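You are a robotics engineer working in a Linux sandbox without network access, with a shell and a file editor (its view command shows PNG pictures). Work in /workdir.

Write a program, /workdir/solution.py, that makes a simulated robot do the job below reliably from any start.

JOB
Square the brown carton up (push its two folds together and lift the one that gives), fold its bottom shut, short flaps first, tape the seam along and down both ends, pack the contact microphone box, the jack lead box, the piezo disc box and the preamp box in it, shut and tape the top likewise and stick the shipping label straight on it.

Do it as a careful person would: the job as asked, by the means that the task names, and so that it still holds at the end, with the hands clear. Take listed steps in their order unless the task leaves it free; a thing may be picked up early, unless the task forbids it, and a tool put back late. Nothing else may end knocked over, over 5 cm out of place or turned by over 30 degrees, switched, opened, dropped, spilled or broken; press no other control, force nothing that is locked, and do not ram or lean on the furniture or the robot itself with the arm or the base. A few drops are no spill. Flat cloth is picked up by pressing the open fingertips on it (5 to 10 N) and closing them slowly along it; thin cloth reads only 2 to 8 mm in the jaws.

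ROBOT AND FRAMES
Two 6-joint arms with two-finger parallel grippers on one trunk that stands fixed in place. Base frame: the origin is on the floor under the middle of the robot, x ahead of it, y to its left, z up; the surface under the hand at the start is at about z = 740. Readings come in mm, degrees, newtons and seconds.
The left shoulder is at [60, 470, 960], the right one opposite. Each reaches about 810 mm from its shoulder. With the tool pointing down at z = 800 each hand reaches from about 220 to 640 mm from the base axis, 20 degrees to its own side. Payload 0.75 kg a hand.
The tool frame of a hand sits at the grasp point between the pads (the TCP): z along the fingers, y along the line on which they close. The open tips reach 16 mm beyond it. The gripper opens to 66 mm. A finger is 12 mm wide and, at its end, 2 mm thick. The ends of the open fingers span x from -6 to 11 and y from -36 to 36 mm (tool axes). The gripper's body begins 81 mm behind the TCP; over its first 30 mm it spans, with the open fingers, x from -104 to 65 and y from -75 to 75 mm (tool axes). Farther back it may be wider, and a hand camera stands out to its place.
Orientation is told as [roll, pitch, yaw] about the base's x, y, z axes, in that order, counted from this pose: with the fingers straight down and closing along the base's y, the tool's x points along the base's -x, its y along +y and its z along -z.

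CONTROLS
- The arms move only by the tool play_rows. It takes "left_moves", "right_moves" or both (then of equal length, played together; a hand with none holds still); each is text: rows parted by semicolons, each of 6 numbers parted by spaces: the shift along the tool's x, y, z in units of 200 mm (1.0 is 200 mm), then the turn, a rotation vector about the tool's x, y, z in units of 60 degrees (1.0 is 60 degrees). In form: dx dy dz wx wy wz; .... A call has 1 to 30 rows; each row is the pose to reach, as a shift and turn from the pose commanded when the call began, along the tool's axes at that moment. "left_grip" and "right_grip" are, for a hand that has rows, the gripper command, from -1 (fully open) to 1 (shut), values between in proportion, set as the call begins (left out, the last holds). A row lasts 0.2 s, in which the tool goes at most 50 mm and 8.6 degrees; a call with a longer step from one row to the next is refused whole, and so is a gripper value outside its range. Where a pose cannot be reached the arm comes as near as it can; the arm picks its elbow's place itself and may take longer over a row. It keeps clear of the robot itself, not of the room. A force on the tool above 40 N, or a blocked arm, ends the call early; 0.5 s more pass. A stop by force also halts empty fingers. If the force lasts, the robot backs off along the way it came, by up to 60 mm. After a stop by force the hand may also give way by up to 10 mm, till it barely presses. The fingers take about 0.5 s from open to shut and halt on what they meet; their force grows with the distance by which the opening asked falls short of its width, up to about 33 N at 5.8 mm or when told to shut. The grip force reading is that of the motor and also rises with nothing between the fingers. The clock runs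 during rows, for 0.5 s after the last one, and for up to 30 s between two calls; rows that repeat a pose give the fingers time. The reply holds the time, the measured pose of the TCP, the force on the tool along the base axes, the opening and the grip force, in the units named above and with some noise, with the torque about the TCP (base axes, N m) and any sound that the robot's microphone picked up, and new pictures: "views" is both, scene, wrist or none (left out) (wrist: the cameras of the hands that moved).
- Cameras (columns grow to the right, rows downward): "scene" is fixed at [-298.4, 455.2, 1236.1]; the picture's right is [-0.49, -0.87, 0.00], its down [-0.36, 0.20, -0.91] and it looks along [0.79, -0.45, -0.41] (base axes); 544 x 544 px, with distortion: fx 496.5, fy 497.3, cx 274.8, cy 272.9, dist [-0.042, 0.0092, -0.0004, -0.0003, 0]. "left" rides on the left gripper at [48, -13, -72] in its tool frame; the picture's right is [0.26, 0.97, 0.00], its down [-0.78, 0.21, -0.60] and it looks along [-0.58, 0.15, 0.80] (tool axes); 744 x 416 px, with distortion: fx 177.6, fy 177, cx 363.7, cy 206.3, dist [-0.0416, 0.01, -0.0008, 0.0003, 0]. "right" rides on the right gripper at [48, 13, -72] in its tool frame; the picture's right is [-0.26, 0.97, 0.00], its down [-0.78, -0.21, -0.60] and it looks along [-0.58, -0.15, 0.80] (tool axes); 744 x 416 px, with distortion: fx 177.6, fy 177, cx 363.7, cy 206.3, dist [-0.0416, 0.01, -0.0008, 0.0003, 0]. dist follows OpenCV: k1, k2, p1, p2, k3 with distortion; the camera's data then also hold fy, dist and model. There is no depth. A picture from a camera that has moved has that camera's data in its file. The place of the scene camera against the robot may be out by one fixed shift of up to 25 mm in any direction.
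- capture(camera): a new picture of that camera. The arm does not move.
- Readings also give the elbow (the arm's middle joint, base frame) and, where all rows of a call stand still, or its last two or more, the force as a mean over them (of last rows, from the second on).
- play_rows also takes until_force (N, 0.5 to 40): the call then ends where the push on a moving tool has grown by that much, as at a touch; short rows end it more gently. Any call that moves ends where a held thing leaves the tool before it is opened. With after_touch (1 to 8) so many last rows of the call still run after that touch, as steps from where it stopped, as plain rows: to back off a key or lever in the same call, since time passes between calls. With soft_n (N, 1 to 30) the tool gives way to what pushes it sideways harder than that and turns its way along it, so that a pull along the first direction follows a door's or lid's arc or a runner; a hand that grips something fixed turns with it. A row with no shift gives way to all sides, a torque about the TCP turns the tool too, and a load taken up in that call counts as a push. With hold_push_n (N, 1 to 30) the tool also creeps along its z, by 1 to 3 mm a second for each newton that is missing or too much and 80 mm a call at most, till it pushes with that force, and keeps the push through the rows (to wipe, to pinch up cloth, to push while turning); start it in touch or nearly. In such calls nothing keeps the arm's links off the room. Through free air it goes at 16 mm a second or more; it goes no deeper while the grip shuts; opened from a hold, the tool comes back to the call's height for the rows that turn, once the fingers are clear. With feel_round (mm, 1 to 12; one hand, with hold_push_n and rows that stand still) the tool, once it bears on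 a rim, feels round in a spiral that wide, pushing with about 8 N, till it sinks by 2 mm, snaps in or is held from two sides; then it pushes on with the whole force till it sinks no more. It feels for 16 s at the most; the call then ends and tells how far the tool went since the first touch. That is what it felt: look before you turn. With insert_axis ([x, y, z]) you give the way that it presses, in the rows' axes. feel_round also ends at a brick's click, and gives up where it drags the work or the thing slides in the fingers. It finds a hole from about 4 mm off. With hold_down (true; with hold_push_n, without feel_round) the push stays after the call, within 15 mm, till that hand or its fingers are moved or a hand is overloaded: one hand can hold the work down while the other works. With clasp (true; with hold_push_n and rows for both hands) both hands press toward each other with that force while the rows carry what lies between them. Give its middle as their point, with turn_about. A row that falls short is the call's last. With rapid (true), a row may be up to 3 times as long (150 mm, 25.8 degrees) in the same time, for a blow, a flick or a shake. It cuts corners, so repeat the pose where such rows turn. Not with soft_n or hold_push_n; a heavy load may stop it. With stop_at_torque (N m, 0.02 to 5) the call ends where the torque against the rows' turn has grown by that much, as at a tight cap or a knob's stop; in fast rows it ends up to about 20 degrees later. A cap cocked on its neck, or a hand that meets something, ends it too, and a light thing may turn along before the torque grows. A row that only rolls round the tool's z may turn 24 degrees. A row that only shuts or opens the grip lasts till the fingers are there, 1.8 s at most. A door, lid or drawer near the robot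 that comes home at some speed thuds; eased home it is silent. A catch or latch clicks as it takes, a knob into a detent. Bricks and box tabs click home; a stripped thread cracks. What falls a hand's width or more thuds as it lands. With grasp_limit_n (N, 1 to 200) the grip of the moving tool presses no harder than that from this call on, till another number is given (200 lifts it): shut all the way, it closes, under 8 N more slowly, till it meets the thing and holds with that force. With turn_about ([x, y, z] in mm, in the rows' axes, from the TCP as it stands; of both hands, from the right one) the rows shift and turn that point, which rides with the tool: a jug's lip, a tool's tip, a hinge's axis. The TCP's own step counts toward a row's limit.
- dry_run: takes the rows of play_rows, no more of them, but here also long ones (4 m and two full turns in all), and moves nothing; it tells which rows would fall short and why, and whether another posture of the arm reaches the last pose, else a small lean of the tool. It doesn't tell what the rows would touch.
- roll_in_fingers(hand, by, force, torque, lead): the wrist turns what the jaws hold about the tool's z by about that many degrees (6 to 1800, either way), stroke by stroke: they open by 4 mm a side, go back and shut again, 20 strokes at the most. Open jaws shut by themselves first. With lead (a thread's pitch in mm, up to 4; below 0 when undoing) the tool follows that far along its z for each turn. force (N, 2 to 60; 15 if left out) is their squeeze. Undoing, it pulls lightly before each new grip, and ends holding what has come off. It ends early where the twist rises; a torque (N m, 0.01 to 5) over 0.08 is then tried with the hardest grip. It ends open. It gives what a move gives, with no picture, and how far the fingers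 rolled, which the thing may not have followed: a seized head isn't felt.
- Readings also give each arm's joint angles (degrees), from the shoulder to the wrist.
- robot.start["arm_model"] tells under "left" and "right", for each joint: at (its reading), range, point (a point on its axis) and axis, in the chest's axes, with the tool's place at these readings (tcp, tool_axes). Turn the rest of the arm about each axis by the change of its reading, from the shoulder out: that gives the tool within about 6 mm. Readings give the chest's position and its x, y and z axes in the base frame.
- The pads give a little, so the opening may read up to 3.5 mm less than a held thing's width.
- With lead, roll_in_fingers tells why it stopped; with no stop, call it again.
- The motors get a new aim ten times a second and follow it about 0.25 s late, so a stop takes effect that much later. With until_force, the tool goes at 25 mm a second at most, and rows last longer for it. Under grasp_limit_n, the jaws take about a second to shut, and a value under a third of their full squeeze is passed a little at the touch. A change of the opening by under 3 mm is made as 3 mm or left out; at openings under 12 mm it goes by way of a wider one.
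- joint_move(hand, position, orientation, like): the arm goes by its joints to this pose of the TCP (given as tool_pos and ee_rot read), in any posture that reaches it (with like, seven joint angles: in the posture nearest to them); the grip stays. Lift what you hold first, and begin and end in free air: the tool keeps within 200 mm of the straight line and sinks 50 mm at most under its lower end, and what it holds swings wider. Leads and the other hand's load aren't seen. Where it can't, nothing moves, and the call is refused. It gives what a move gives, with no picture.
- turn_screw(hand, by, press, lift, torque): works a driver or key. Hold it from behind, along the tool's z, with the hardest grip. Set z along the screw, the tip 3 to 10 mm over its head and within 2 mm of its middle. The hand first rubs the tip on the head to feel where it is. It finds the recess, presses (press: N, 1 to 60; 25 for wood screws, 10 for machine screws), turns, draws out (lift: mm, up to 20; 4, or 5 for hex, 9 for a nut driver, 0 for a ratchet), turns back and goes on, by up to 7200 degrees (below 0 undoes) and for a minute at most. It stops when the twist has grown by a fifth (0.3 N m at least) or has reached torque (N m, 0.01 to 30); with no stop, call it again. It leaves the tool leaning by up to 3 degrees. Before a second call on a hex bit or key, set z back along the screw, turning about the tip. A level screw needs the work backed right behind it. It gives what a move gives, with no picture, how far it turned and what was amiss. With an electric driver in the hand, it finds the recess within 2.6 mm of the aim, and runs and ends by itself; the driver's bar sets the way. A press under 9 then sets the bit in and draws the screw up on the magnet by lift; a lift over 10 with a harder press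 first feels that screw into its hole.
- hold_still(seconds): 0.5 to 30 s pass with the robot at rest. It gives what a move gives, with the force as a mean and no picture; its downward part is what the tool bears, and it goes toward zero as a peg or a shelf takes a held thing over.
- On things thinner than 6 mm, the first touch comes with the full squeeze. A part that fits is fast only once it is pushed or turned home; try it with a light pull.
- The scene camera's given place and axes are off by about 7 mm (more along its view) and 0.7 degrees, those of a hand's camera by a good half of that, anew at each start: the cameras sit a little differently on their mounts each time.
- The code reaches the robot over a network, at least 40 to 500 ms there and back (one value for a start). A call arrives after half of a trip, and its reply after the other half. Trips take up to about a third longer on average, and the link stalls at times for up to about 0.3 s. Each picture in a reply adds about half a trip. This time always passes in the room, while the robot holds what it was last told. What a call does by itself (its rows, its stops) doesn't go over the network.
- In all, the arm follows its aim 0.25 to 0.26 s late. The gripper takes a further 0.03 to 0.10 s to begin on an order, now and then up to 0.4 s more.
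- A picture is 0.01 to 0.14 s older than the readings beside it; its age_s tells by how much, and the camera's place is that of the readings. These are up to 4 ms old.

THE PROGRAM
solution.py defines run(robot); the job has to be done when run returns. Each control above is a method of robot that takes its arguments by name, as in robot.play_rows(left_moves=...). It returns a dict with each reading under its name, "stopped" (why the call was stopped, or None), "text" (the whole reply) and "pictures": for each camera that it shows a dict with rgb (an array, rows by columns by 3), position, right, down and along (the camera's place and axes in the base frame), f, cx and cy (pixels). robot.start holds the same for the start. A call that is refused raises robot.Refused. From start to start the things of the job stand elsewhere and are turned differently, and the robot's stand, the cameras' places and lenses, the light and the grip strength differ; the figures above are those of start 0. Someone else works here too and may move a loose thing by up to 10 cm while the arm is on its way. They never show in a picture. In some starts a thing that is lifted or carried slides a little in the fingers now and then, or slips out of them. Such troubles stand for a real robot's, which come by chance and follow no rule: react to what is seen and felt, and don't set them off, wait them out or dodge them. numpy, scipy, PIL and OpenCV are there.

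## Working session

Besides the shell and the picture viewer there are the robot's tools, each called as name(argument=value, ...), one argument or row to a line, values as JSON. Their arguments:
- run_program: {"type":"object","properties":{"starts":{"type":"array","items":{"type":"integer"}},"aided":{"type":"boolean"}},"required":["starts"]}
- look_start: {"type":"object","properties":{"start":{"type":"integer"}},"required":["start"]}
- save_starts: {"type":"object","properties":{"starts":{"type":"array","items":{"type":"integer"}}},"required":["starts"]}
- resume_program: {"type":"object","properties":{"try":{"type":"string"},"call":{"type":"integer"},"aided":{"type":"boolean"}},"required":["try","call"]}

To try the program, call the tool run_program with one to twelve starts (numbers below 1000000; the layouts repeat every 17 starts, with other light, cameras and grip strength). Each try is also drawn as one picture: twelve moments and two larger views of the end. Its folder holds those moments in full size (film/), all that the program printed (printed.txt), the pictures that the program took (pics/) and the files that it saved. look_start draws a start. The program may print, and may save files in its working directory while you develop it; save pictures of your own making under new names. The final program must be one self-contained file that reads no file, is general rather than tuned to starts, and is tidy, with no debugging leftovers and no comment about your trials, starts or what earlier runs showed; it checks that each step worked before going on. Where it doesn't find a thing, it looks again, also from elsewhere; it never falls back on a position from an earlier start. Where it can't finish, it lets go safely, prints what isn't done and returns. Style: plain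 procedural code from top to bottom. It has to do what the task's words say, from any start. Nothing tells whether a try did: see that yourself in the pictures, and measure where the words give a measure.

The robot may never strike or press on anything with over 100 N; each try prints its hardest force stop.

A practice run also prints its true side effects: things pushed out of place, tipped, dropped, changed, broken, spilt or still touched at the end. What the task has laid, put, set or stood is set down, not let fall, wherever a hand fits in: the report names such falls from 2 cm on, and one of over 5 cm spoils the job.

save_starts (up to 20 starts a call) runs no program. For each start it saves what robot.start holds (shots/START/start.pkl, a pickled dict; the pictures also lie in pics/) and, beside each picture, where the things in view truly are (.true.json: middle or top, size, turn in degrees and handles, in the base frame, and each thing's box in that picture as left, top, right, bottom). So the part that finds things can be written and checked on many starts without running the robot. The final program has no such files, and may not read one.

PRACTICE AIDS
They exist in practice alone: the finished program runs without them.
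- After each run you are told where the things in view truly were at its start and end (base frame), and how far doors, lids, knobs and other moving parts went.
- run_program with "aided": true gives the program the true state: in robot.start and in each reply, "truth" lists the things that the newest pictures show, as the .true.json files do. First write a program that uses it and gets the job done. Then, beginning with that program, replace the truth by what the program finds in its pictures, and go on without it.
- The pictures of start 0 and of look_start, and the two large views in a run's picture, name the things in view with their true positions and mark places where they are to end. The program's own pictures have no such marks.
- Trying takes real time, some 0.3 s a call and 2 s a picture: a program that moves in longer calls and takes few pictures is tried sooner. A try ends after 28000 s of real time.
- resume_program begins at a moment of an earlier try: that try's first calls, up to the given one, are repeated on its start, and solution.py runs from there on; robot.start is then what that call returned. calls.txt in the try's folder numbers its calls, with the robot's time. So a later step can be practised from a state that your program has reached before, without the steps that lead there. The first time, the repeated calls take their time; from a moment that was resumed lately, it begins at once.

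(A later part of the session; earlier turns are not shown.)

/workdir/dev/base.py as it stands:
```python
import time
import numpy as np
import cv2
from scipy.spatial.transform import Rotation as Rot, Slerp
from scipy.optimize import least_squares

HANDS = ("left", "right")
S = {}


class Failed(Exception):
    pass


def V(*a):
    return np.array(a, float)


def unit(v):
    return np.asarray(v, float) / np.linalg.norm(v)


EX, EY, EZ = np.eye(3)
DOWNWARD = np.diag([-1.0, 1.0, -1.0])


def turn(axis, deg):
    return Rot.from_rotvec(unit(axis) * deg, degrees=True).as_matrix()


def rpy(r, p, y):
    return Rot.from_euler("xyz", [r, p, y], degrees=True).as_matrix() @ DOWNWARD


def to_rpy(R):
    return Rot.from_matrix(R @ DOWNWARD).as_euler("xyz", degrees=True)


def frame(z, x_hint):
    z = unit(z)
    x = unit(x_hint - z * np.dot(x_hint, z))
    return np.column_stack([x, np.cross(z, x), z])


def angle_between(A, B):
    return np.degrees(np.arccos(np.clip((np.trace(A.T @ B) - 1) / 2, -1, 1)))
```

View /workdir/v/m.png

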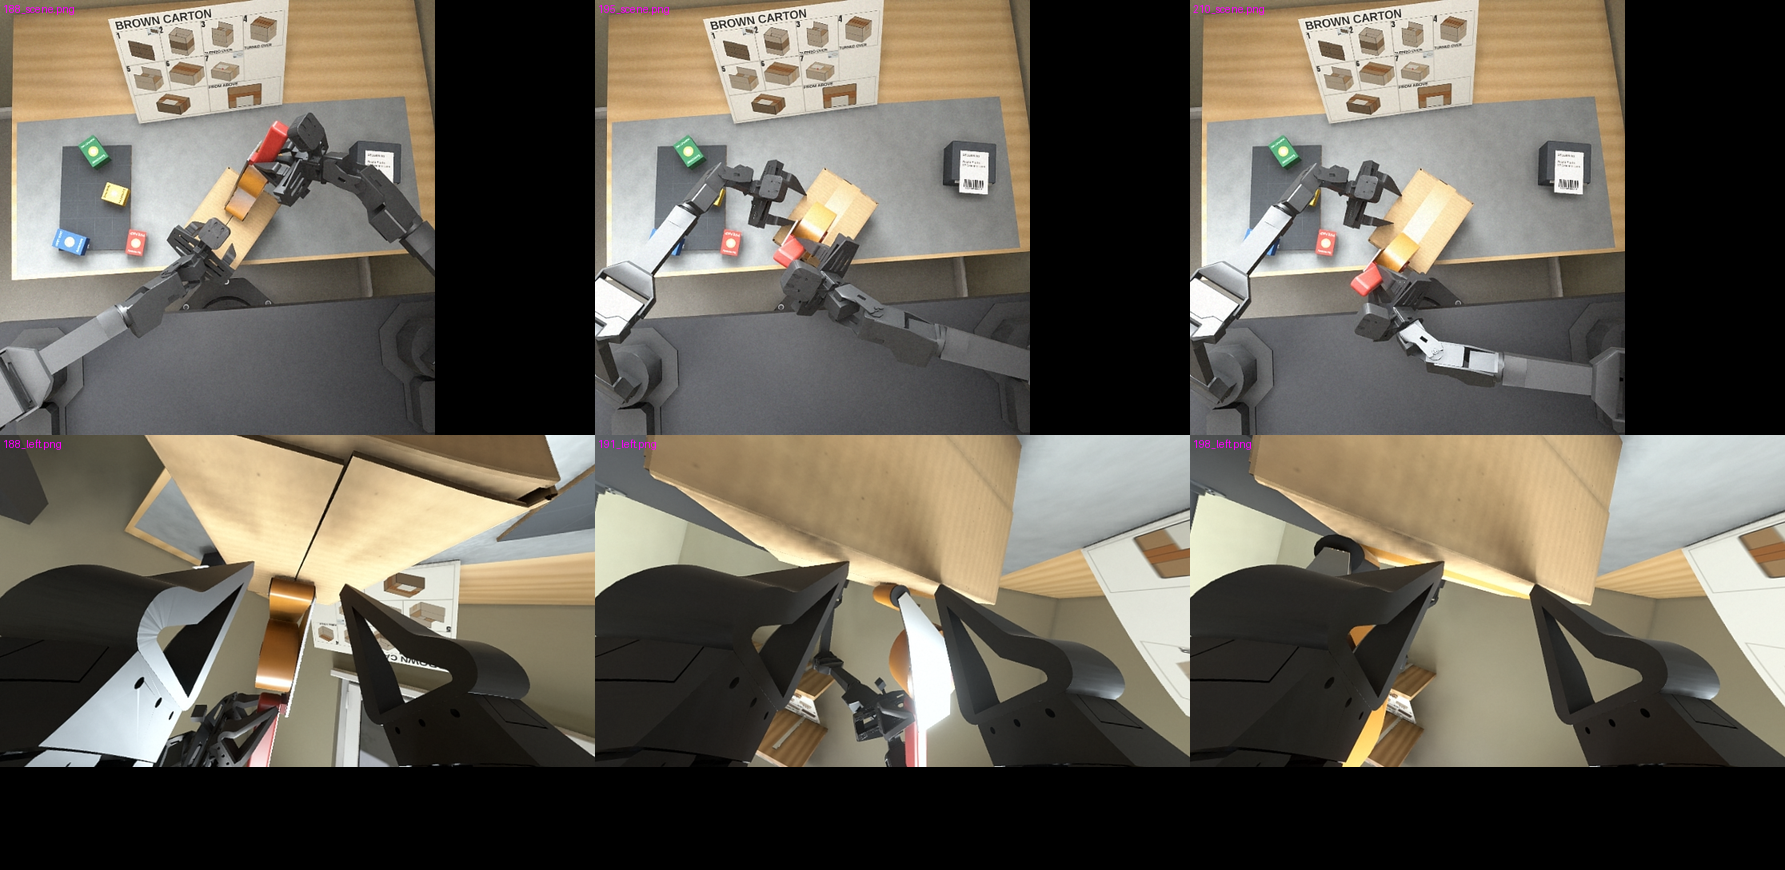

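```bash
cd /workdir && ls dev runs | head -150 && cat mk.sh l.sh
```

```text
dev:
a1.py
a10.py
a11.py
a2.py
a3.py
a4.py
a5.py
a6.py
a7.py
a8.py
a9.py
base.py
dbg.py
e1.py
e10.py
e11.py
e12.py
e13.py
e14.py
e15.py
e16.py
e17.py
e18.py
e19.py
e2.py
e20.py
e21.py
e22.py
e23.py
e24.py
e25.py
e26.py
e27.py
e28.py
e29.py
e3.py
e30.py
e4.py
e5.py
e6.py
e7.py
e8.py
e9.py
kin.py
lib.py
mock.py
mont.py
vis.py

runs:
002_start2
003_start2
004_start2
005_start3
006_start2
006_start3
007_start3
008_start2
009_start2
010_start2
011_start2
012_start2
013_start2
014_start2
015_start2
016_start2
017_start2
018_start2
019_start2
020_start2
021_start2
022_start2
023_start2
024_start2
025_start2
026_start2
027_start2
028_start2
029_start2
030_start2
031_start2
032_start2
033_start2
034_start2
035_start2
036_start2
037_start2
038_start2
039_start2
040_start2
041_start2
042_start2
043_start2
044_start2
#!/bin/bash
cd /workdir/dev && cat base.py kin.py dbg.py "$@" > ../solution.py && python3 -m py_compile ../solution.py
#!/bin/bash
d=$(ls -td /workdir/runs/*/ | head -1); echo $d; cat $d/log.txt
```

```bash
cd /workdir && cat dev/base.py dev/kin.py
```

```text
import time
import numpy as np
import cv2
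from scipy.spatial.transform import Rotation as Rot, Slerp
from scipy.optimize import least_squares

HANDS = ("left", "right")
S = {}


class Failed(Exception):
    pass


def V(*a):
    return np.array(a, float)


def unit(v):
    return np.asarray(v, float) / np.linalg.norm(v)


EX, EY, EZ = np.eye(3)
DOWNWARD = np.diag([-1.0, 1.0, -1.0])


def turn(axis, deg):
    return Rot.from_rotvec(unit(axis) * deg, degrees=True).as_matrix()


def rpy(r, p, y):
    return Rot.from_euler("xyz", [r, p, y], degrees=True).as_matrix() @ DOWNWARD


def to_rpy(R):
    return Rot.from_matrix(R @ DOWNWARD).as_euler("xyz", degrees=True)


def frame(z, x_hint):
    z = unit(z)
    x = unit(x_hint - z * np.dot(x_hint, z))
    return np.column_stack([x, np.cross(z, x), z])


def angle_between(A, B):
    return np.degrees(np.arccos(np.clip((np.trace(A.T @ B) - 1) / 2, -1, 1)))


SHOULDER = {"left": V(60, 470, 960), "right": V(60, -470, 960)}
MIRROR = {"left": -1.0, "right": 1.0}
UPPER, FORE, HAND, BEND = 305.9, 300.0, 199.8, np.radians(11.31)
LIMITS = np.array([[-170, 170], [-100, 68], [18, 174], [-170, 170], [-101, 122], [-169, 169]])
LAG = V(0.15, 0.55, 0.45, 0.3, 0.33, 0.3)
STIFFNESS = V(1.25, 4.0, 3.4, 1.3, 1.0, 0.3)


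def rz(a):
    c, s = np.cos(a), np.sin(a)
    return np.array([[c, -s, 0], [s, c, 0], [0, 0, 1]])


def ry(a):
    c, s = np.cos(a), np.sin(a)
    return np.array([[c, 0, s], [0, 1, 0], [-s, 0, c]])


def chain(h, q):
    """Elbow, wrist, TCP and tool axes for six joint angles."""
    s, q = MIRROR[h], np.radians(q)
    A = rz(s * q[0])
    elbow = SHOULDER[h] + UPPER * A @ V(np.sin(q[1] + BEND), 0, np.cos(q[1] + BEND))
    B = A @ ry(q[1] + q[2])
    wrist = elbow + FORE * B[:, 2]
    R = B @ rz(s * q[3]) @ ry(q[4]) @ rz(s * q[5])
    return elbow, wrist, wrist + HAND * R[:, 2], R


def fk(h, q):
    return chain(h, q)[2:]


def yielding(h, q, force, point):
    """By how many degrees the joints give way when a point of the tool exerts this force."""
    if not force.any():
        return np.zeros(6)
    p, R = fk(h, q)
    moved = [fk(h, q + d) for d in np.eye(6) * 0.01]
    shifts = np.array([a - p + (A - R) @ point for a, A in moved])
    return shifts @ force / 1000 / np.radians(0.01) / STIFFNESS


def ik(h, p, R, near=None):
    """Joint angles for a pose, on the wrist branch next to `near`; None if out of reach."""
    w = p - HAND * R[:, 2] - SHOULDER[h]
    c = (w @ w - UPPER ** 2 - FORE ** 2) / (2 * UPPER * FORE)
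    if abs(c) > 1:
        return None
    yaw, e, s = np.arctan2(w[1], w[0]), np.arccos(c), MIRROR[h]
    a = np.arctan2(np.hypot(w[0], w[1]), w[2]) - np.arctan2(FORE * np.sin(e), UPPER + FORE * np.cos(e))
    M = (rz(yaw) @ ry(a + e)).T @ R
    q = np.degrees([s * yaw, a - BEND, e + BEND, s * np.arctan2(M[1, 2], M[0, 2]),
                    np.arccos(np.clip(M[2, 2], -1, 1)), s * np.arctan2(M[2, 1], -M[2, 0])])
    if near is None:
        return q
    both = [q, q * V(1, 1, 1, 1, -1, 1) + V(0, 0, 0, 180, 0, 180)]
    both = [near + (b - near + 180) % 360 - 180 for b in both]
    return min(both, key=lambda b: np.abs(b - near).sum())


def allowed(q):
    return q is not None and bool(np.all(q > LIMITS[:, 0]) and np.all(q < LIMITS[:, 1]))


def read(h, rep=None):
    rep = rep or S["last"]
    return np.array(rep[h + "_tool_pos"], float), rpy(*rep[h + "_ee_rot"])


def joints(h, rep=None):
    """The motors' joint angles."""
    return np.array((rep or S["last"])[h + "_joint angles"], float)[[0, 1, 3, 4, 5, 6]]


def where(h, rep=None):
    """The tool's pose, corrected by the calibrated joint offsets."""
    return fk(h, joints(h, rep) + S["offset"][h])


def resync(h):
    """Take the measured pose as the commanded one, as the robot does after a stop."""
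    S["cmd"][h] = read(h)
    S["q"][h] = joints(h) + S["offset"][h]
    S["aim"][h] = where(h)
    S["way"][h] = np.zeros(6)
    S["trim"][h] = np.zeros(6)
    S["push"][h] = np.zeros(3)


def begin(robot):
    S.update(robot=robot, last=robot.start, cmd={}, aim={}, q={}, way={}, trim={}, push={})
    S["offset"] = {h: np.zeros(6) for h in HANDS}
    S["point"] = {h: np.zeros(3) for h in HANDS}
    S["weight"] = {h: (np.zeros(3), np.zeros(3)) for h in HANDS}
    S["mount"] = {h: np.zeros(6) for h in HANDS}
    for h in HANDS:
        resync(h)


def line(a, b, n):
    turns = Slerp([0, 1], Rot.from_matrix([a[1], b[1]]))
    return [(a[0] + (b[0] - a[0]) * t, turns(t).as_matrix()) for t in np.arange(1, n + 1) / n]


def steps(a, b, mm, deg):
    return max(1, int(np.ceil(max(np.linalg.norm(b[0] - a[0]) / mm, angle_between(a[1], b[1]) / deg))))


def follow(h, path, q=None):
    """Joint angles along a path of poses; None if one of them cannot be reached."""
    q, out = S["q"][h] if q is None else q, []
    for p, R in path:
        q = ik(h, p, R, q)
        if not allowed(None if q is None else q - S["offset"][h]):
            return None
        out.append(q)
    return out


def play_joints(plans, grips=None, push=None, **options):
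    """One play_rows call along true joint angles, with the joints' friction and the wanted pushes (N) fed forward."""
    args, ends = dict(options), {}
    for h, plan in plans.items():
        p0, R0 = S["cmd"][h]
        way, before, rows = S["way"][h], S["q"][h], []
        f0 = S["push"][h]
        f1 = S["push"][h] = (push or {}).get(h, f0)
        for i, q in enumerate(plan):
            way = np.clip(way + (q - before) / 0.15, -1, 1)
            before = q
            force = f0 + (f1 - f0) * (i + 1) / len(plan)
            lead = yielding(h, q, force, S["point"][h]) + yielding(h, q, *S["weight"][h])
            p, R = fk(h, q - S["offset"][h] + LAG * way + S["trim"][h] + lead)
            spin = Rot.from_matrix(R0.T @ R).as_rotvec(degrees=True)
            rows.append(" ".join("%.5f" % v for v in (*(R0.T @ (p - p0) / 200), *(spin / 60))))
        args[h + "_moves"] = ";".join(rows)
        ends[h] = ((p, R), q, way)
    for h, width in (grips or {}).items():
        args[h + "_grip"] = float(np.clip(1 - width / 33, -1, 1))
    rep = S["last"] = S["robot"].play_rows(**args)
    for h, (cmd, q, way) in ends.items():
        servo_log(h, plans[h], cmd, way, rep)
        S["cmd"][h], S["q"][h], S["way"][h], S["aim"][h] = cmd, q, way, fk(h, q)
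        if rep["stopped"] or "out of reach" in rep["text"] or "measured one" in rep["text"]:
            resync(h)
    return rep


def play(paths, grips=None, **options):
    """Run paths of poses (equal in length), in as many calls as they need."""
    plans = {h: follow(h, path) for h, path in paths.items()}
    for h, plan in plans.items():
        if plan is None:
            raise Failed("the %s arm cannot reach %s" % (h, np.round(paths[h][-1][0])))
    return play_plans(plans, grips, **options)


def play_plans(plans, grips=None, **options):
    n = len(next(iter(plans.values())))
    size = int(np.ceil(n / np.ceil(n / 22)))
    for i in range(0, n, size):
        part = {k: v for k, v in options.items() if k != "views" or i + size >= n}
        rep = play_joints({h: plan[i:i + size] for h, plan in plans.items()}, grips, **part)
        if rep["stopped"]:
            break
    return rep


def go(goals, mm=30, deg=7, grips=None, **options):
    """Straight moves of one or both hands."""
    n = max(steps(S["aim"][h], g, mm, deg) for h, g in goals.items())
    return play({h: line(S["aim"][h], g, n) for h, g in goals.items()}, grips, **options)


def grip(h, width, rows=3, **options):
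    return play_joints({h: [S["q"][h]] * rows}, {h: width}, **options)


def settle(hands, within=1.5, tries=3):
    """In free air: trim the commands till the tools stand where they were aimed."""
    for _ in range(tries):
        off = [h for h in hands if np.linalg.norm(where(h)[0] - S["aim"][h][0]) > within
               or angle_between(where(h)[1], S["aim"][h][1]) > within * 0.7]
        if not off:
            break
        for h in off:
            error = S["q"][h] - S["offset"][h] - joints(h)
            S["trim"][h] = S["trim"][h] + np.clip(error, -4, 4) * 0.9
        play_joints({h: [S["q"][h]] * 2 for h in off})


def postures(h, pose):
    """Both wrist branches for a pose, as far as they lie within the joint limits."""
    q = ik(h, *pose)
    if q is None:
        return []
    both = [(b + 180) % 360 - 180 for b in (q, q * V(1, 1, 1, 1, -1, 1) + V(0, 0, 0, 180, 0, 180))]
    return [b for b in both if allowed(b - S["offset"][h])]


def posture_for(h, poses):
    """The posture at the first pose from which straight moves lead through all the others."""
    path = [poses[0]]
    for a, b in zip(poses, poses[1:]):
        path += line(a, b, steps(a, b, 25, 8))
    good = [q for q in postures(h, poses[0]) if follow(h, path, q) is not None]
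    if not good:
        raise Failed("the %s arm has no posture for %s" % (h, np.round(poses[0][0])))
    return min(good, key=lambda q: np.abs(q - S["q"][h]).sum() + 100 * (q[4] * S["q"][h][4] < 0))


def joint_line(h, a, b, n=None):
    """Joint angles from a to b in n steps, or in as many as the speed limits need."""
    if n is None:
        poses = [fk(h, a + (b - a) * t) for t in np.linspace(0, 1, 21)]
        mm = max(np.linalg.norm(u[0] - v[0]) for u, v in zip(poses, poses[1:]))
        deg = max(angle_between(u[1], v[1]) for u, v in zip(poses, poses[1:]))
        n = int(np.ceil(max(20 * mm / 36, 20 * deg / 7, np.abs(b - a).max() / 8, 1)))
    return [a + (b - a) * t for t in np.arange(1, n + 1) / n]


def swing(goals, grips=None, **options):
    """Joint-space moves through free air to the given joint angles."""
    n = max(len(joint_line(h, S["q"][h], q)) for h, q in goals.items())
    return play_plans({h: joint_line(h, S["q"][h], q, n) for h, q in goals.items()}, grips, **options)
```

```bash
cd /workdir && cat dev/dbg.py dev/e27.py dev/e28.py dev/e29.py dev/e30.py
```

```text
CAL = {(370.7, 288.6): {"left": [-0.92, 0.06, -0.16, 3.3, -0.44, 0.44, 0.04, -0.5, 0.06, 2.69, -4.17, -2.72], "right": [0.92, 0.75, -0.79, -3.36, 1.86, 5.05, 0.25, -0.14, 0.11, -2.94, -3.35, -0.2]},
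       (360.3, 351.8): {"left": [0.52, 0.16, 0.2, -1.24, -1.22, 0.21, -0.21, -0.05, -0.06, 4.76, 1.75, 4.13], "right": [-0.32, -0.15, 0.32, 0.52, 0.41, -3.79, 0.24, 0.03, 0, 0.91, -1.01, 2.35]}}


def dev_begin(robot):
    begin(robot)
    key = min(CAL, key=lambda k: abs(k[0] - robot.start["left_tool_pos"][0]) + abs(k[1] - robot.start["right_tool_pos"][0]))
    for h in HANDS:
        S["offset"][h], S["mount"][h] = np.array(CAL[key][h][:6]), np.array(CAL[key][h][6:])
        resync(h)


def save_state():
    import pickle
    pickle.dump({k: v for k, v in S.items() if k not in ("robot", "last")}, open("state_%07.1f.pkl" % S["last"]["time_s"], "wb"))


def load_state(robot, run):
    import pickle, glob
    begin(robot)
    files = glob.glob("/workdir/runs/%s/state_*.pkl" % run)
    f = min(files, key=lambda f: abs(float(f.split("_")[-1][:-4]) - robot.start["time_s"]))
    print("state", f, "time", robot.start["time_s"])
    S.update(pickle.load(open(f, "rb")))


def truth(rep=None, names=("carton",)):
    rep = rep or S["last"]
    out = []
    for t in rep.get("truth", []):
        if any(n in t["name"] for n in names) and "leaflet" not in t["name"] and "inside" not in t["name"]:
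            n = t["name"].replace("brown carton ", "").replace(" flap", "")
            if "now" in t:
                out.append("%s=%.0f" % ("".join(w[0] for w in n.replace("back", "K").split()), t["now"]))
            else:
                out.append("%s %s yaw %s tilt %s" % (n, [int(v) for v in t.get("centre")], t.get("yaw"), t.get("tilt")))
    log("   truth: " + " ".join(sorted(out)))


def log(s):
    with open("log.txt", "a") as f:
        f.write(s + "\n")


def forces(h, tag=""):
    r = S["last"] = S["robot"].hold_still(seconds=0.6)
    log("   %s F %s M %s grip %s w %s" % (tag, r.get(h + "_mean force", r[h + "_ft_force"]), r[h + "_wrist_torque"], r[h + "_gripper_force"], r[h + "_grip_width"]))


def show(tag="", hands=HANDS):
    r = S["last"]
    s = "%s t=%.1f %s" % (tag, r["time_s"], (r["stopped"] or "")[:70])
    for h in hands:
        p, R = where(h)
        s += " | %s %s off %s F %s w %.1f" % (h[0], np.round(p).astype(int).tolist(), np.round(p - S["aim"][h][0]).astype(int).tolist(), np.round(r[h + "_ft_force"]).astype(int).tolist(), r[h + "_grip_width"])
    log(s.replace(", ", ","))
    save_state()


def snap(cam="scene", names=("carton",)):
    r = S["robot"].capture(camera=cam)
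    truth(r, names)
    return r


def servo_log(h, plan, cmd, way, rep):
    import json
    qc = ik(h, *cmd, joints(h, rep))
    extra = [l for l in rep["text"].split("\n") if not l.startswith(("time_s", "left_", "right_", "chest", "truth", "picture", "scene")) and "joints allow" not in l]
    if extra:
        log("   !! " + " / ".join(extra)[:330])
    with open("servo.jsonl", "a") as f:
        f.write(json.dumps(dict(h=h, t=rep["time_s"], n=len(plan), q0=S["q"][h].tolist(), q1=plan[-1].tolist(), qp=(plan[-2] if len(plan) > 1 else S["q"][h]).tolist(), qc=None if qc is None else qc.tolist(), qm=joints(h, rep).tolist(), way=way.tolist(), F=rep[h + "_ft_force"], M=rep[h + "_wrist_torque"], stop=rep["stopped"])) + "\n")


def dry(h, poses):
    p0, R0 = S["cmd"][h]
    rows = []
    for p, R in poses:
        spin = Rot.from_matrix(R0.T @ R).as_rotvec(degrees=True)
        rows.append(" ".join("%.5f" % v for v in (*(R0.T @ (p - p0) / 200), *(spin / 60))))
    return S["robot"].dry_run(**{h + "_moves": ";".join(rows)})


def things(cam="scene"):
    r = S["robot"].capture(camera=cam)
    truth(r)
    return {t["name"].replace("brown carton ", ""): t for t in r.get("truth", [])}


def sind(a): return np.sin(np.radians(a))
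def cosd(a): return np.cos(np.radians(a))
def edge(p, R, up=0): return (p - R @ V(-6, 0, 16 - up), R)
def tip(p, R): return (p - 16 * R[:, 2], R)
def heading(a): return V(cosd(a), sind(a), 0)


def carton_now(T):
    """Centre of the walls, and long axis' heading, from the truth."""
    W = {k: np.array(v["centre"]) for k, v in T.items() if k.endswith("wall") or k == "brown carton"}
    log("   walls " + str({k: v.astype(int).tolist() for k, v in W.items()}))
GT = np.column_stack([V(0.8, 0, 0.6), V(0, -1, 0), V(0.6, 0, -0.8)])
ROLLER = GT @ V(141.5 + 45, -50.5 + 16.3, 2)
def gun_at(c, d, along, z, lean, across=0):
    x, y = -(EZ * cosd(lean) + d * sind(lean)), -(d * cosd(lean) - EZ * sind(lean))
    R = np.column_stack([x, y, np.cross(x, y)]) @ GT.T
    return c + along * d + across * np.cross(d, EZ) + z * EZ - R @ ROLLER, R
def gun_truth(cam="scene", c=None, d=None):
    r = S["robot"].capture(camera=cam)
    p, R = where("right")
    c, d = S["carton"]
    C = np.column_stack([d, np.cross(d, EZ), EZ])
    for t in r.get("truth", []):
        if "gun" in t["name"]:
            g, hd = V(*t["centre"]), V(*t["handles"][0])
            a = unit(g - hd); z = R @ GT[:, 2]; z = unit(z - a * (z @ a))
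            x = turn(z, -9.94) @ a
            roller = g + 141.5 * x - 50.5 * np.cross(z, x)
            log("   roller true %s read %s lean %.0f tip %.1f yaw %.1f" % ((C.T @ (roller - c)).round(), (C.T @ (p + R @ ROLLER - c)).round(), np.degrees(np.arctan2(-x @ d, -x[2])), np.degrees(np.arcsin(z[2])), np.degrees(np.arcsin(z @ d))))
        elif "tape" in t["name"]: log("   " + str(t))
    truth(r)

def trim(h, normal=None, gain=0.8):
    """Correct the commands by the error that is left, but for its part along the contact's normal."""
    (p, R), (pm, Rm), point = S["aim"][h], where(h), S["point"][h]
    if normal is not None:
        p = p + normal * (normal @ (pm + Rm @ point - p - R @ point))
    q = ik(h, p, R, S["q"][h])
    S["trim"][h] = S["trim"][h] + gain * np.clip(q - S["offset"][h] - joints(h), -4, 4)

def to(along, z, lean, fd=0, fz=0, mm=8, normal=None, cam="scene", gain=0.8, **k):
    c, d = S["carton"]
    go({"right": gun_at(c, d, along, z, lean)}, mm=mm, deg=4, push={"right": fd * d - fz * EZ}, **k); show("%s %s %s" % (along, z, lean), ["right"])
    gun_truth(cam); trim("right", normal, gain)
def run(robot):
    load_state(robot, "040_start2")
    G = turn(EZ, 6); g0 = V(498, -258, 769)
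    p = g0 + G @ V(-45, -16.3, -2)
    R = G @ frame(V(sind(32), 0, -cosd(32)), EX)
    c, d = V(395, -24.5, 0), heading(141)
    keys = [(p + V(0, -40, 150), R), (p + V(0, 0, 60), R), (p, R), (p + V(0, -60, 290), R)]
    q = posture_for("right", keys); log(str(q.round()))
    for k in keys[1:]:
        q = follow("right", line(fk("right", q), k, 20), q)[-1]; log(str(q.round()))
    p0, R0 = S["aim"]["right"]
    go({"right": (p0 + V(0, -150, 60), R0)}, grips={"right": 50})
    swing({"right": posture_for("right", keys)})
    go({"right": keys[1]}); settle(["right"])
    go({"right": (p, R)}, mm=15, views="wrist"); show("at", ["right"])
    grip("right", 0)
    go({"right": (p + V(0, 0, 60), R)}, mm=10)
    go({"right": keys[3]}, mm=20); show("up", ["right"]); gun_truth()
    tape = [gun_at(c, d, -170, 950, -30), gun_at(c, d, -120, 860, -35), gun_at(c, d, -108, 926, 0), gun_at(c, d, 108, 926, 0), gun_at(c, d, 120, 860, 55)]
    q = posture_for("right", tape); log(str(q.round()))
    for qq in joint_line("right", S["q"]["right"], q)[::3]:
        pp, RR = fk("right", qq); log("[roller %s" % (pp + RR @ ROLLER).round())
    swing({"right": q}); settle(["right"]); show("start", ["right"]); gun_truth(); gun_truth("left"); gun_truth("right")
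def run(robot):
    load_state(robot, "041_start2")
    c, d = S["carton"] = V(396, -22, 0), heading(141)
    S["point"]["right"], S["weight"]["right"], S["trim"]["right"] = ROLLER, (3.5 * EZ, GT @ V(70, 16, 0)), np.zeros(6)
    def to(along, z, lean, fd=0, fz=0, mm=8, normal=None, cam="scene", **k):
        go({"right": gun_at(c, d, along, z, lean)}, mm=mm, deg=4, push={"right": fd * d - fz * EZ}, **k); show("%s %s %s" % (along, z, lean), ["right"])
        gun_truth(cam); trim("right", normal); log("   trim %s" % S["trim"]["right"].round(1))
    to(-150, 860, -40, mm=15); to(-135, 860, -40)
    to(-121, 860, -40, 6, mm=4, normal=d)
    to(-121, 885, -40, 6, -2, mm=4, normal=d)
    to(-121, 912, -35, 5, -3, mm=4, normal=d)
    to(-117, 932, -30, 0, -3, mm=4)
    to(-95, 932, -25, 3, 0, mm=4, cam="left")
    to(-90, 926, -20, 3, 10, mm=3, normal=EZ)
    to(-60, 926, -15, 3, 10, mm=4, normal=EZ)
    to(-30, 926, -15, 3, 10, mm=4, normal=EZ); gun_truth("left")
def run(robot):
    load_state(robot, "043_start2")
    c, d = S["carton"]
    v = np.cross(d, EZ)
    p, R = S["aim"]["left"]
    go({"left": (p + 20 * d + 25 * EZ, R)}, mm=6, push={"left": np.zeros(3)}, views="both"); truth()
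    w = heading(68)
    RL = frame(-w * sind(52) - EZ * cosd(52), w)
    side = tip(c + 15 * d + 56 * v + 918 * EZ, RL)
    go({"left": (p + 60 * d + 50 * v + 45 * EZ, R)}, mm=15)
    go({"left": (side[0] + 25 * EZ + 10 * v, RL)}, mm=15)
    go({"left": side}, mm=8, push={"left": -14 * EZ}, views="both"); show("side", ["left"]); truth()
    to(30, 926, -10, 3, 10, mm=6, normal=EZ)
    to(80, 926, 15, 3, 8, mm=6, normal=EZ)
    to(104, 926, 35, 3, 4, mm=4, normal=EZ, cam="left")
    to(124, 922, 50, 2, 2, mm=4, gain=0)
    to(121, 895, 60, -5, 3, mm=4, normal=d)
    to(121, 862, 60, -6, 3, mm=4, normal=d)
    for lean in (48, 36, 24):
        to(121, 862, lean, -6, 0, mm=4, normal=d)
```

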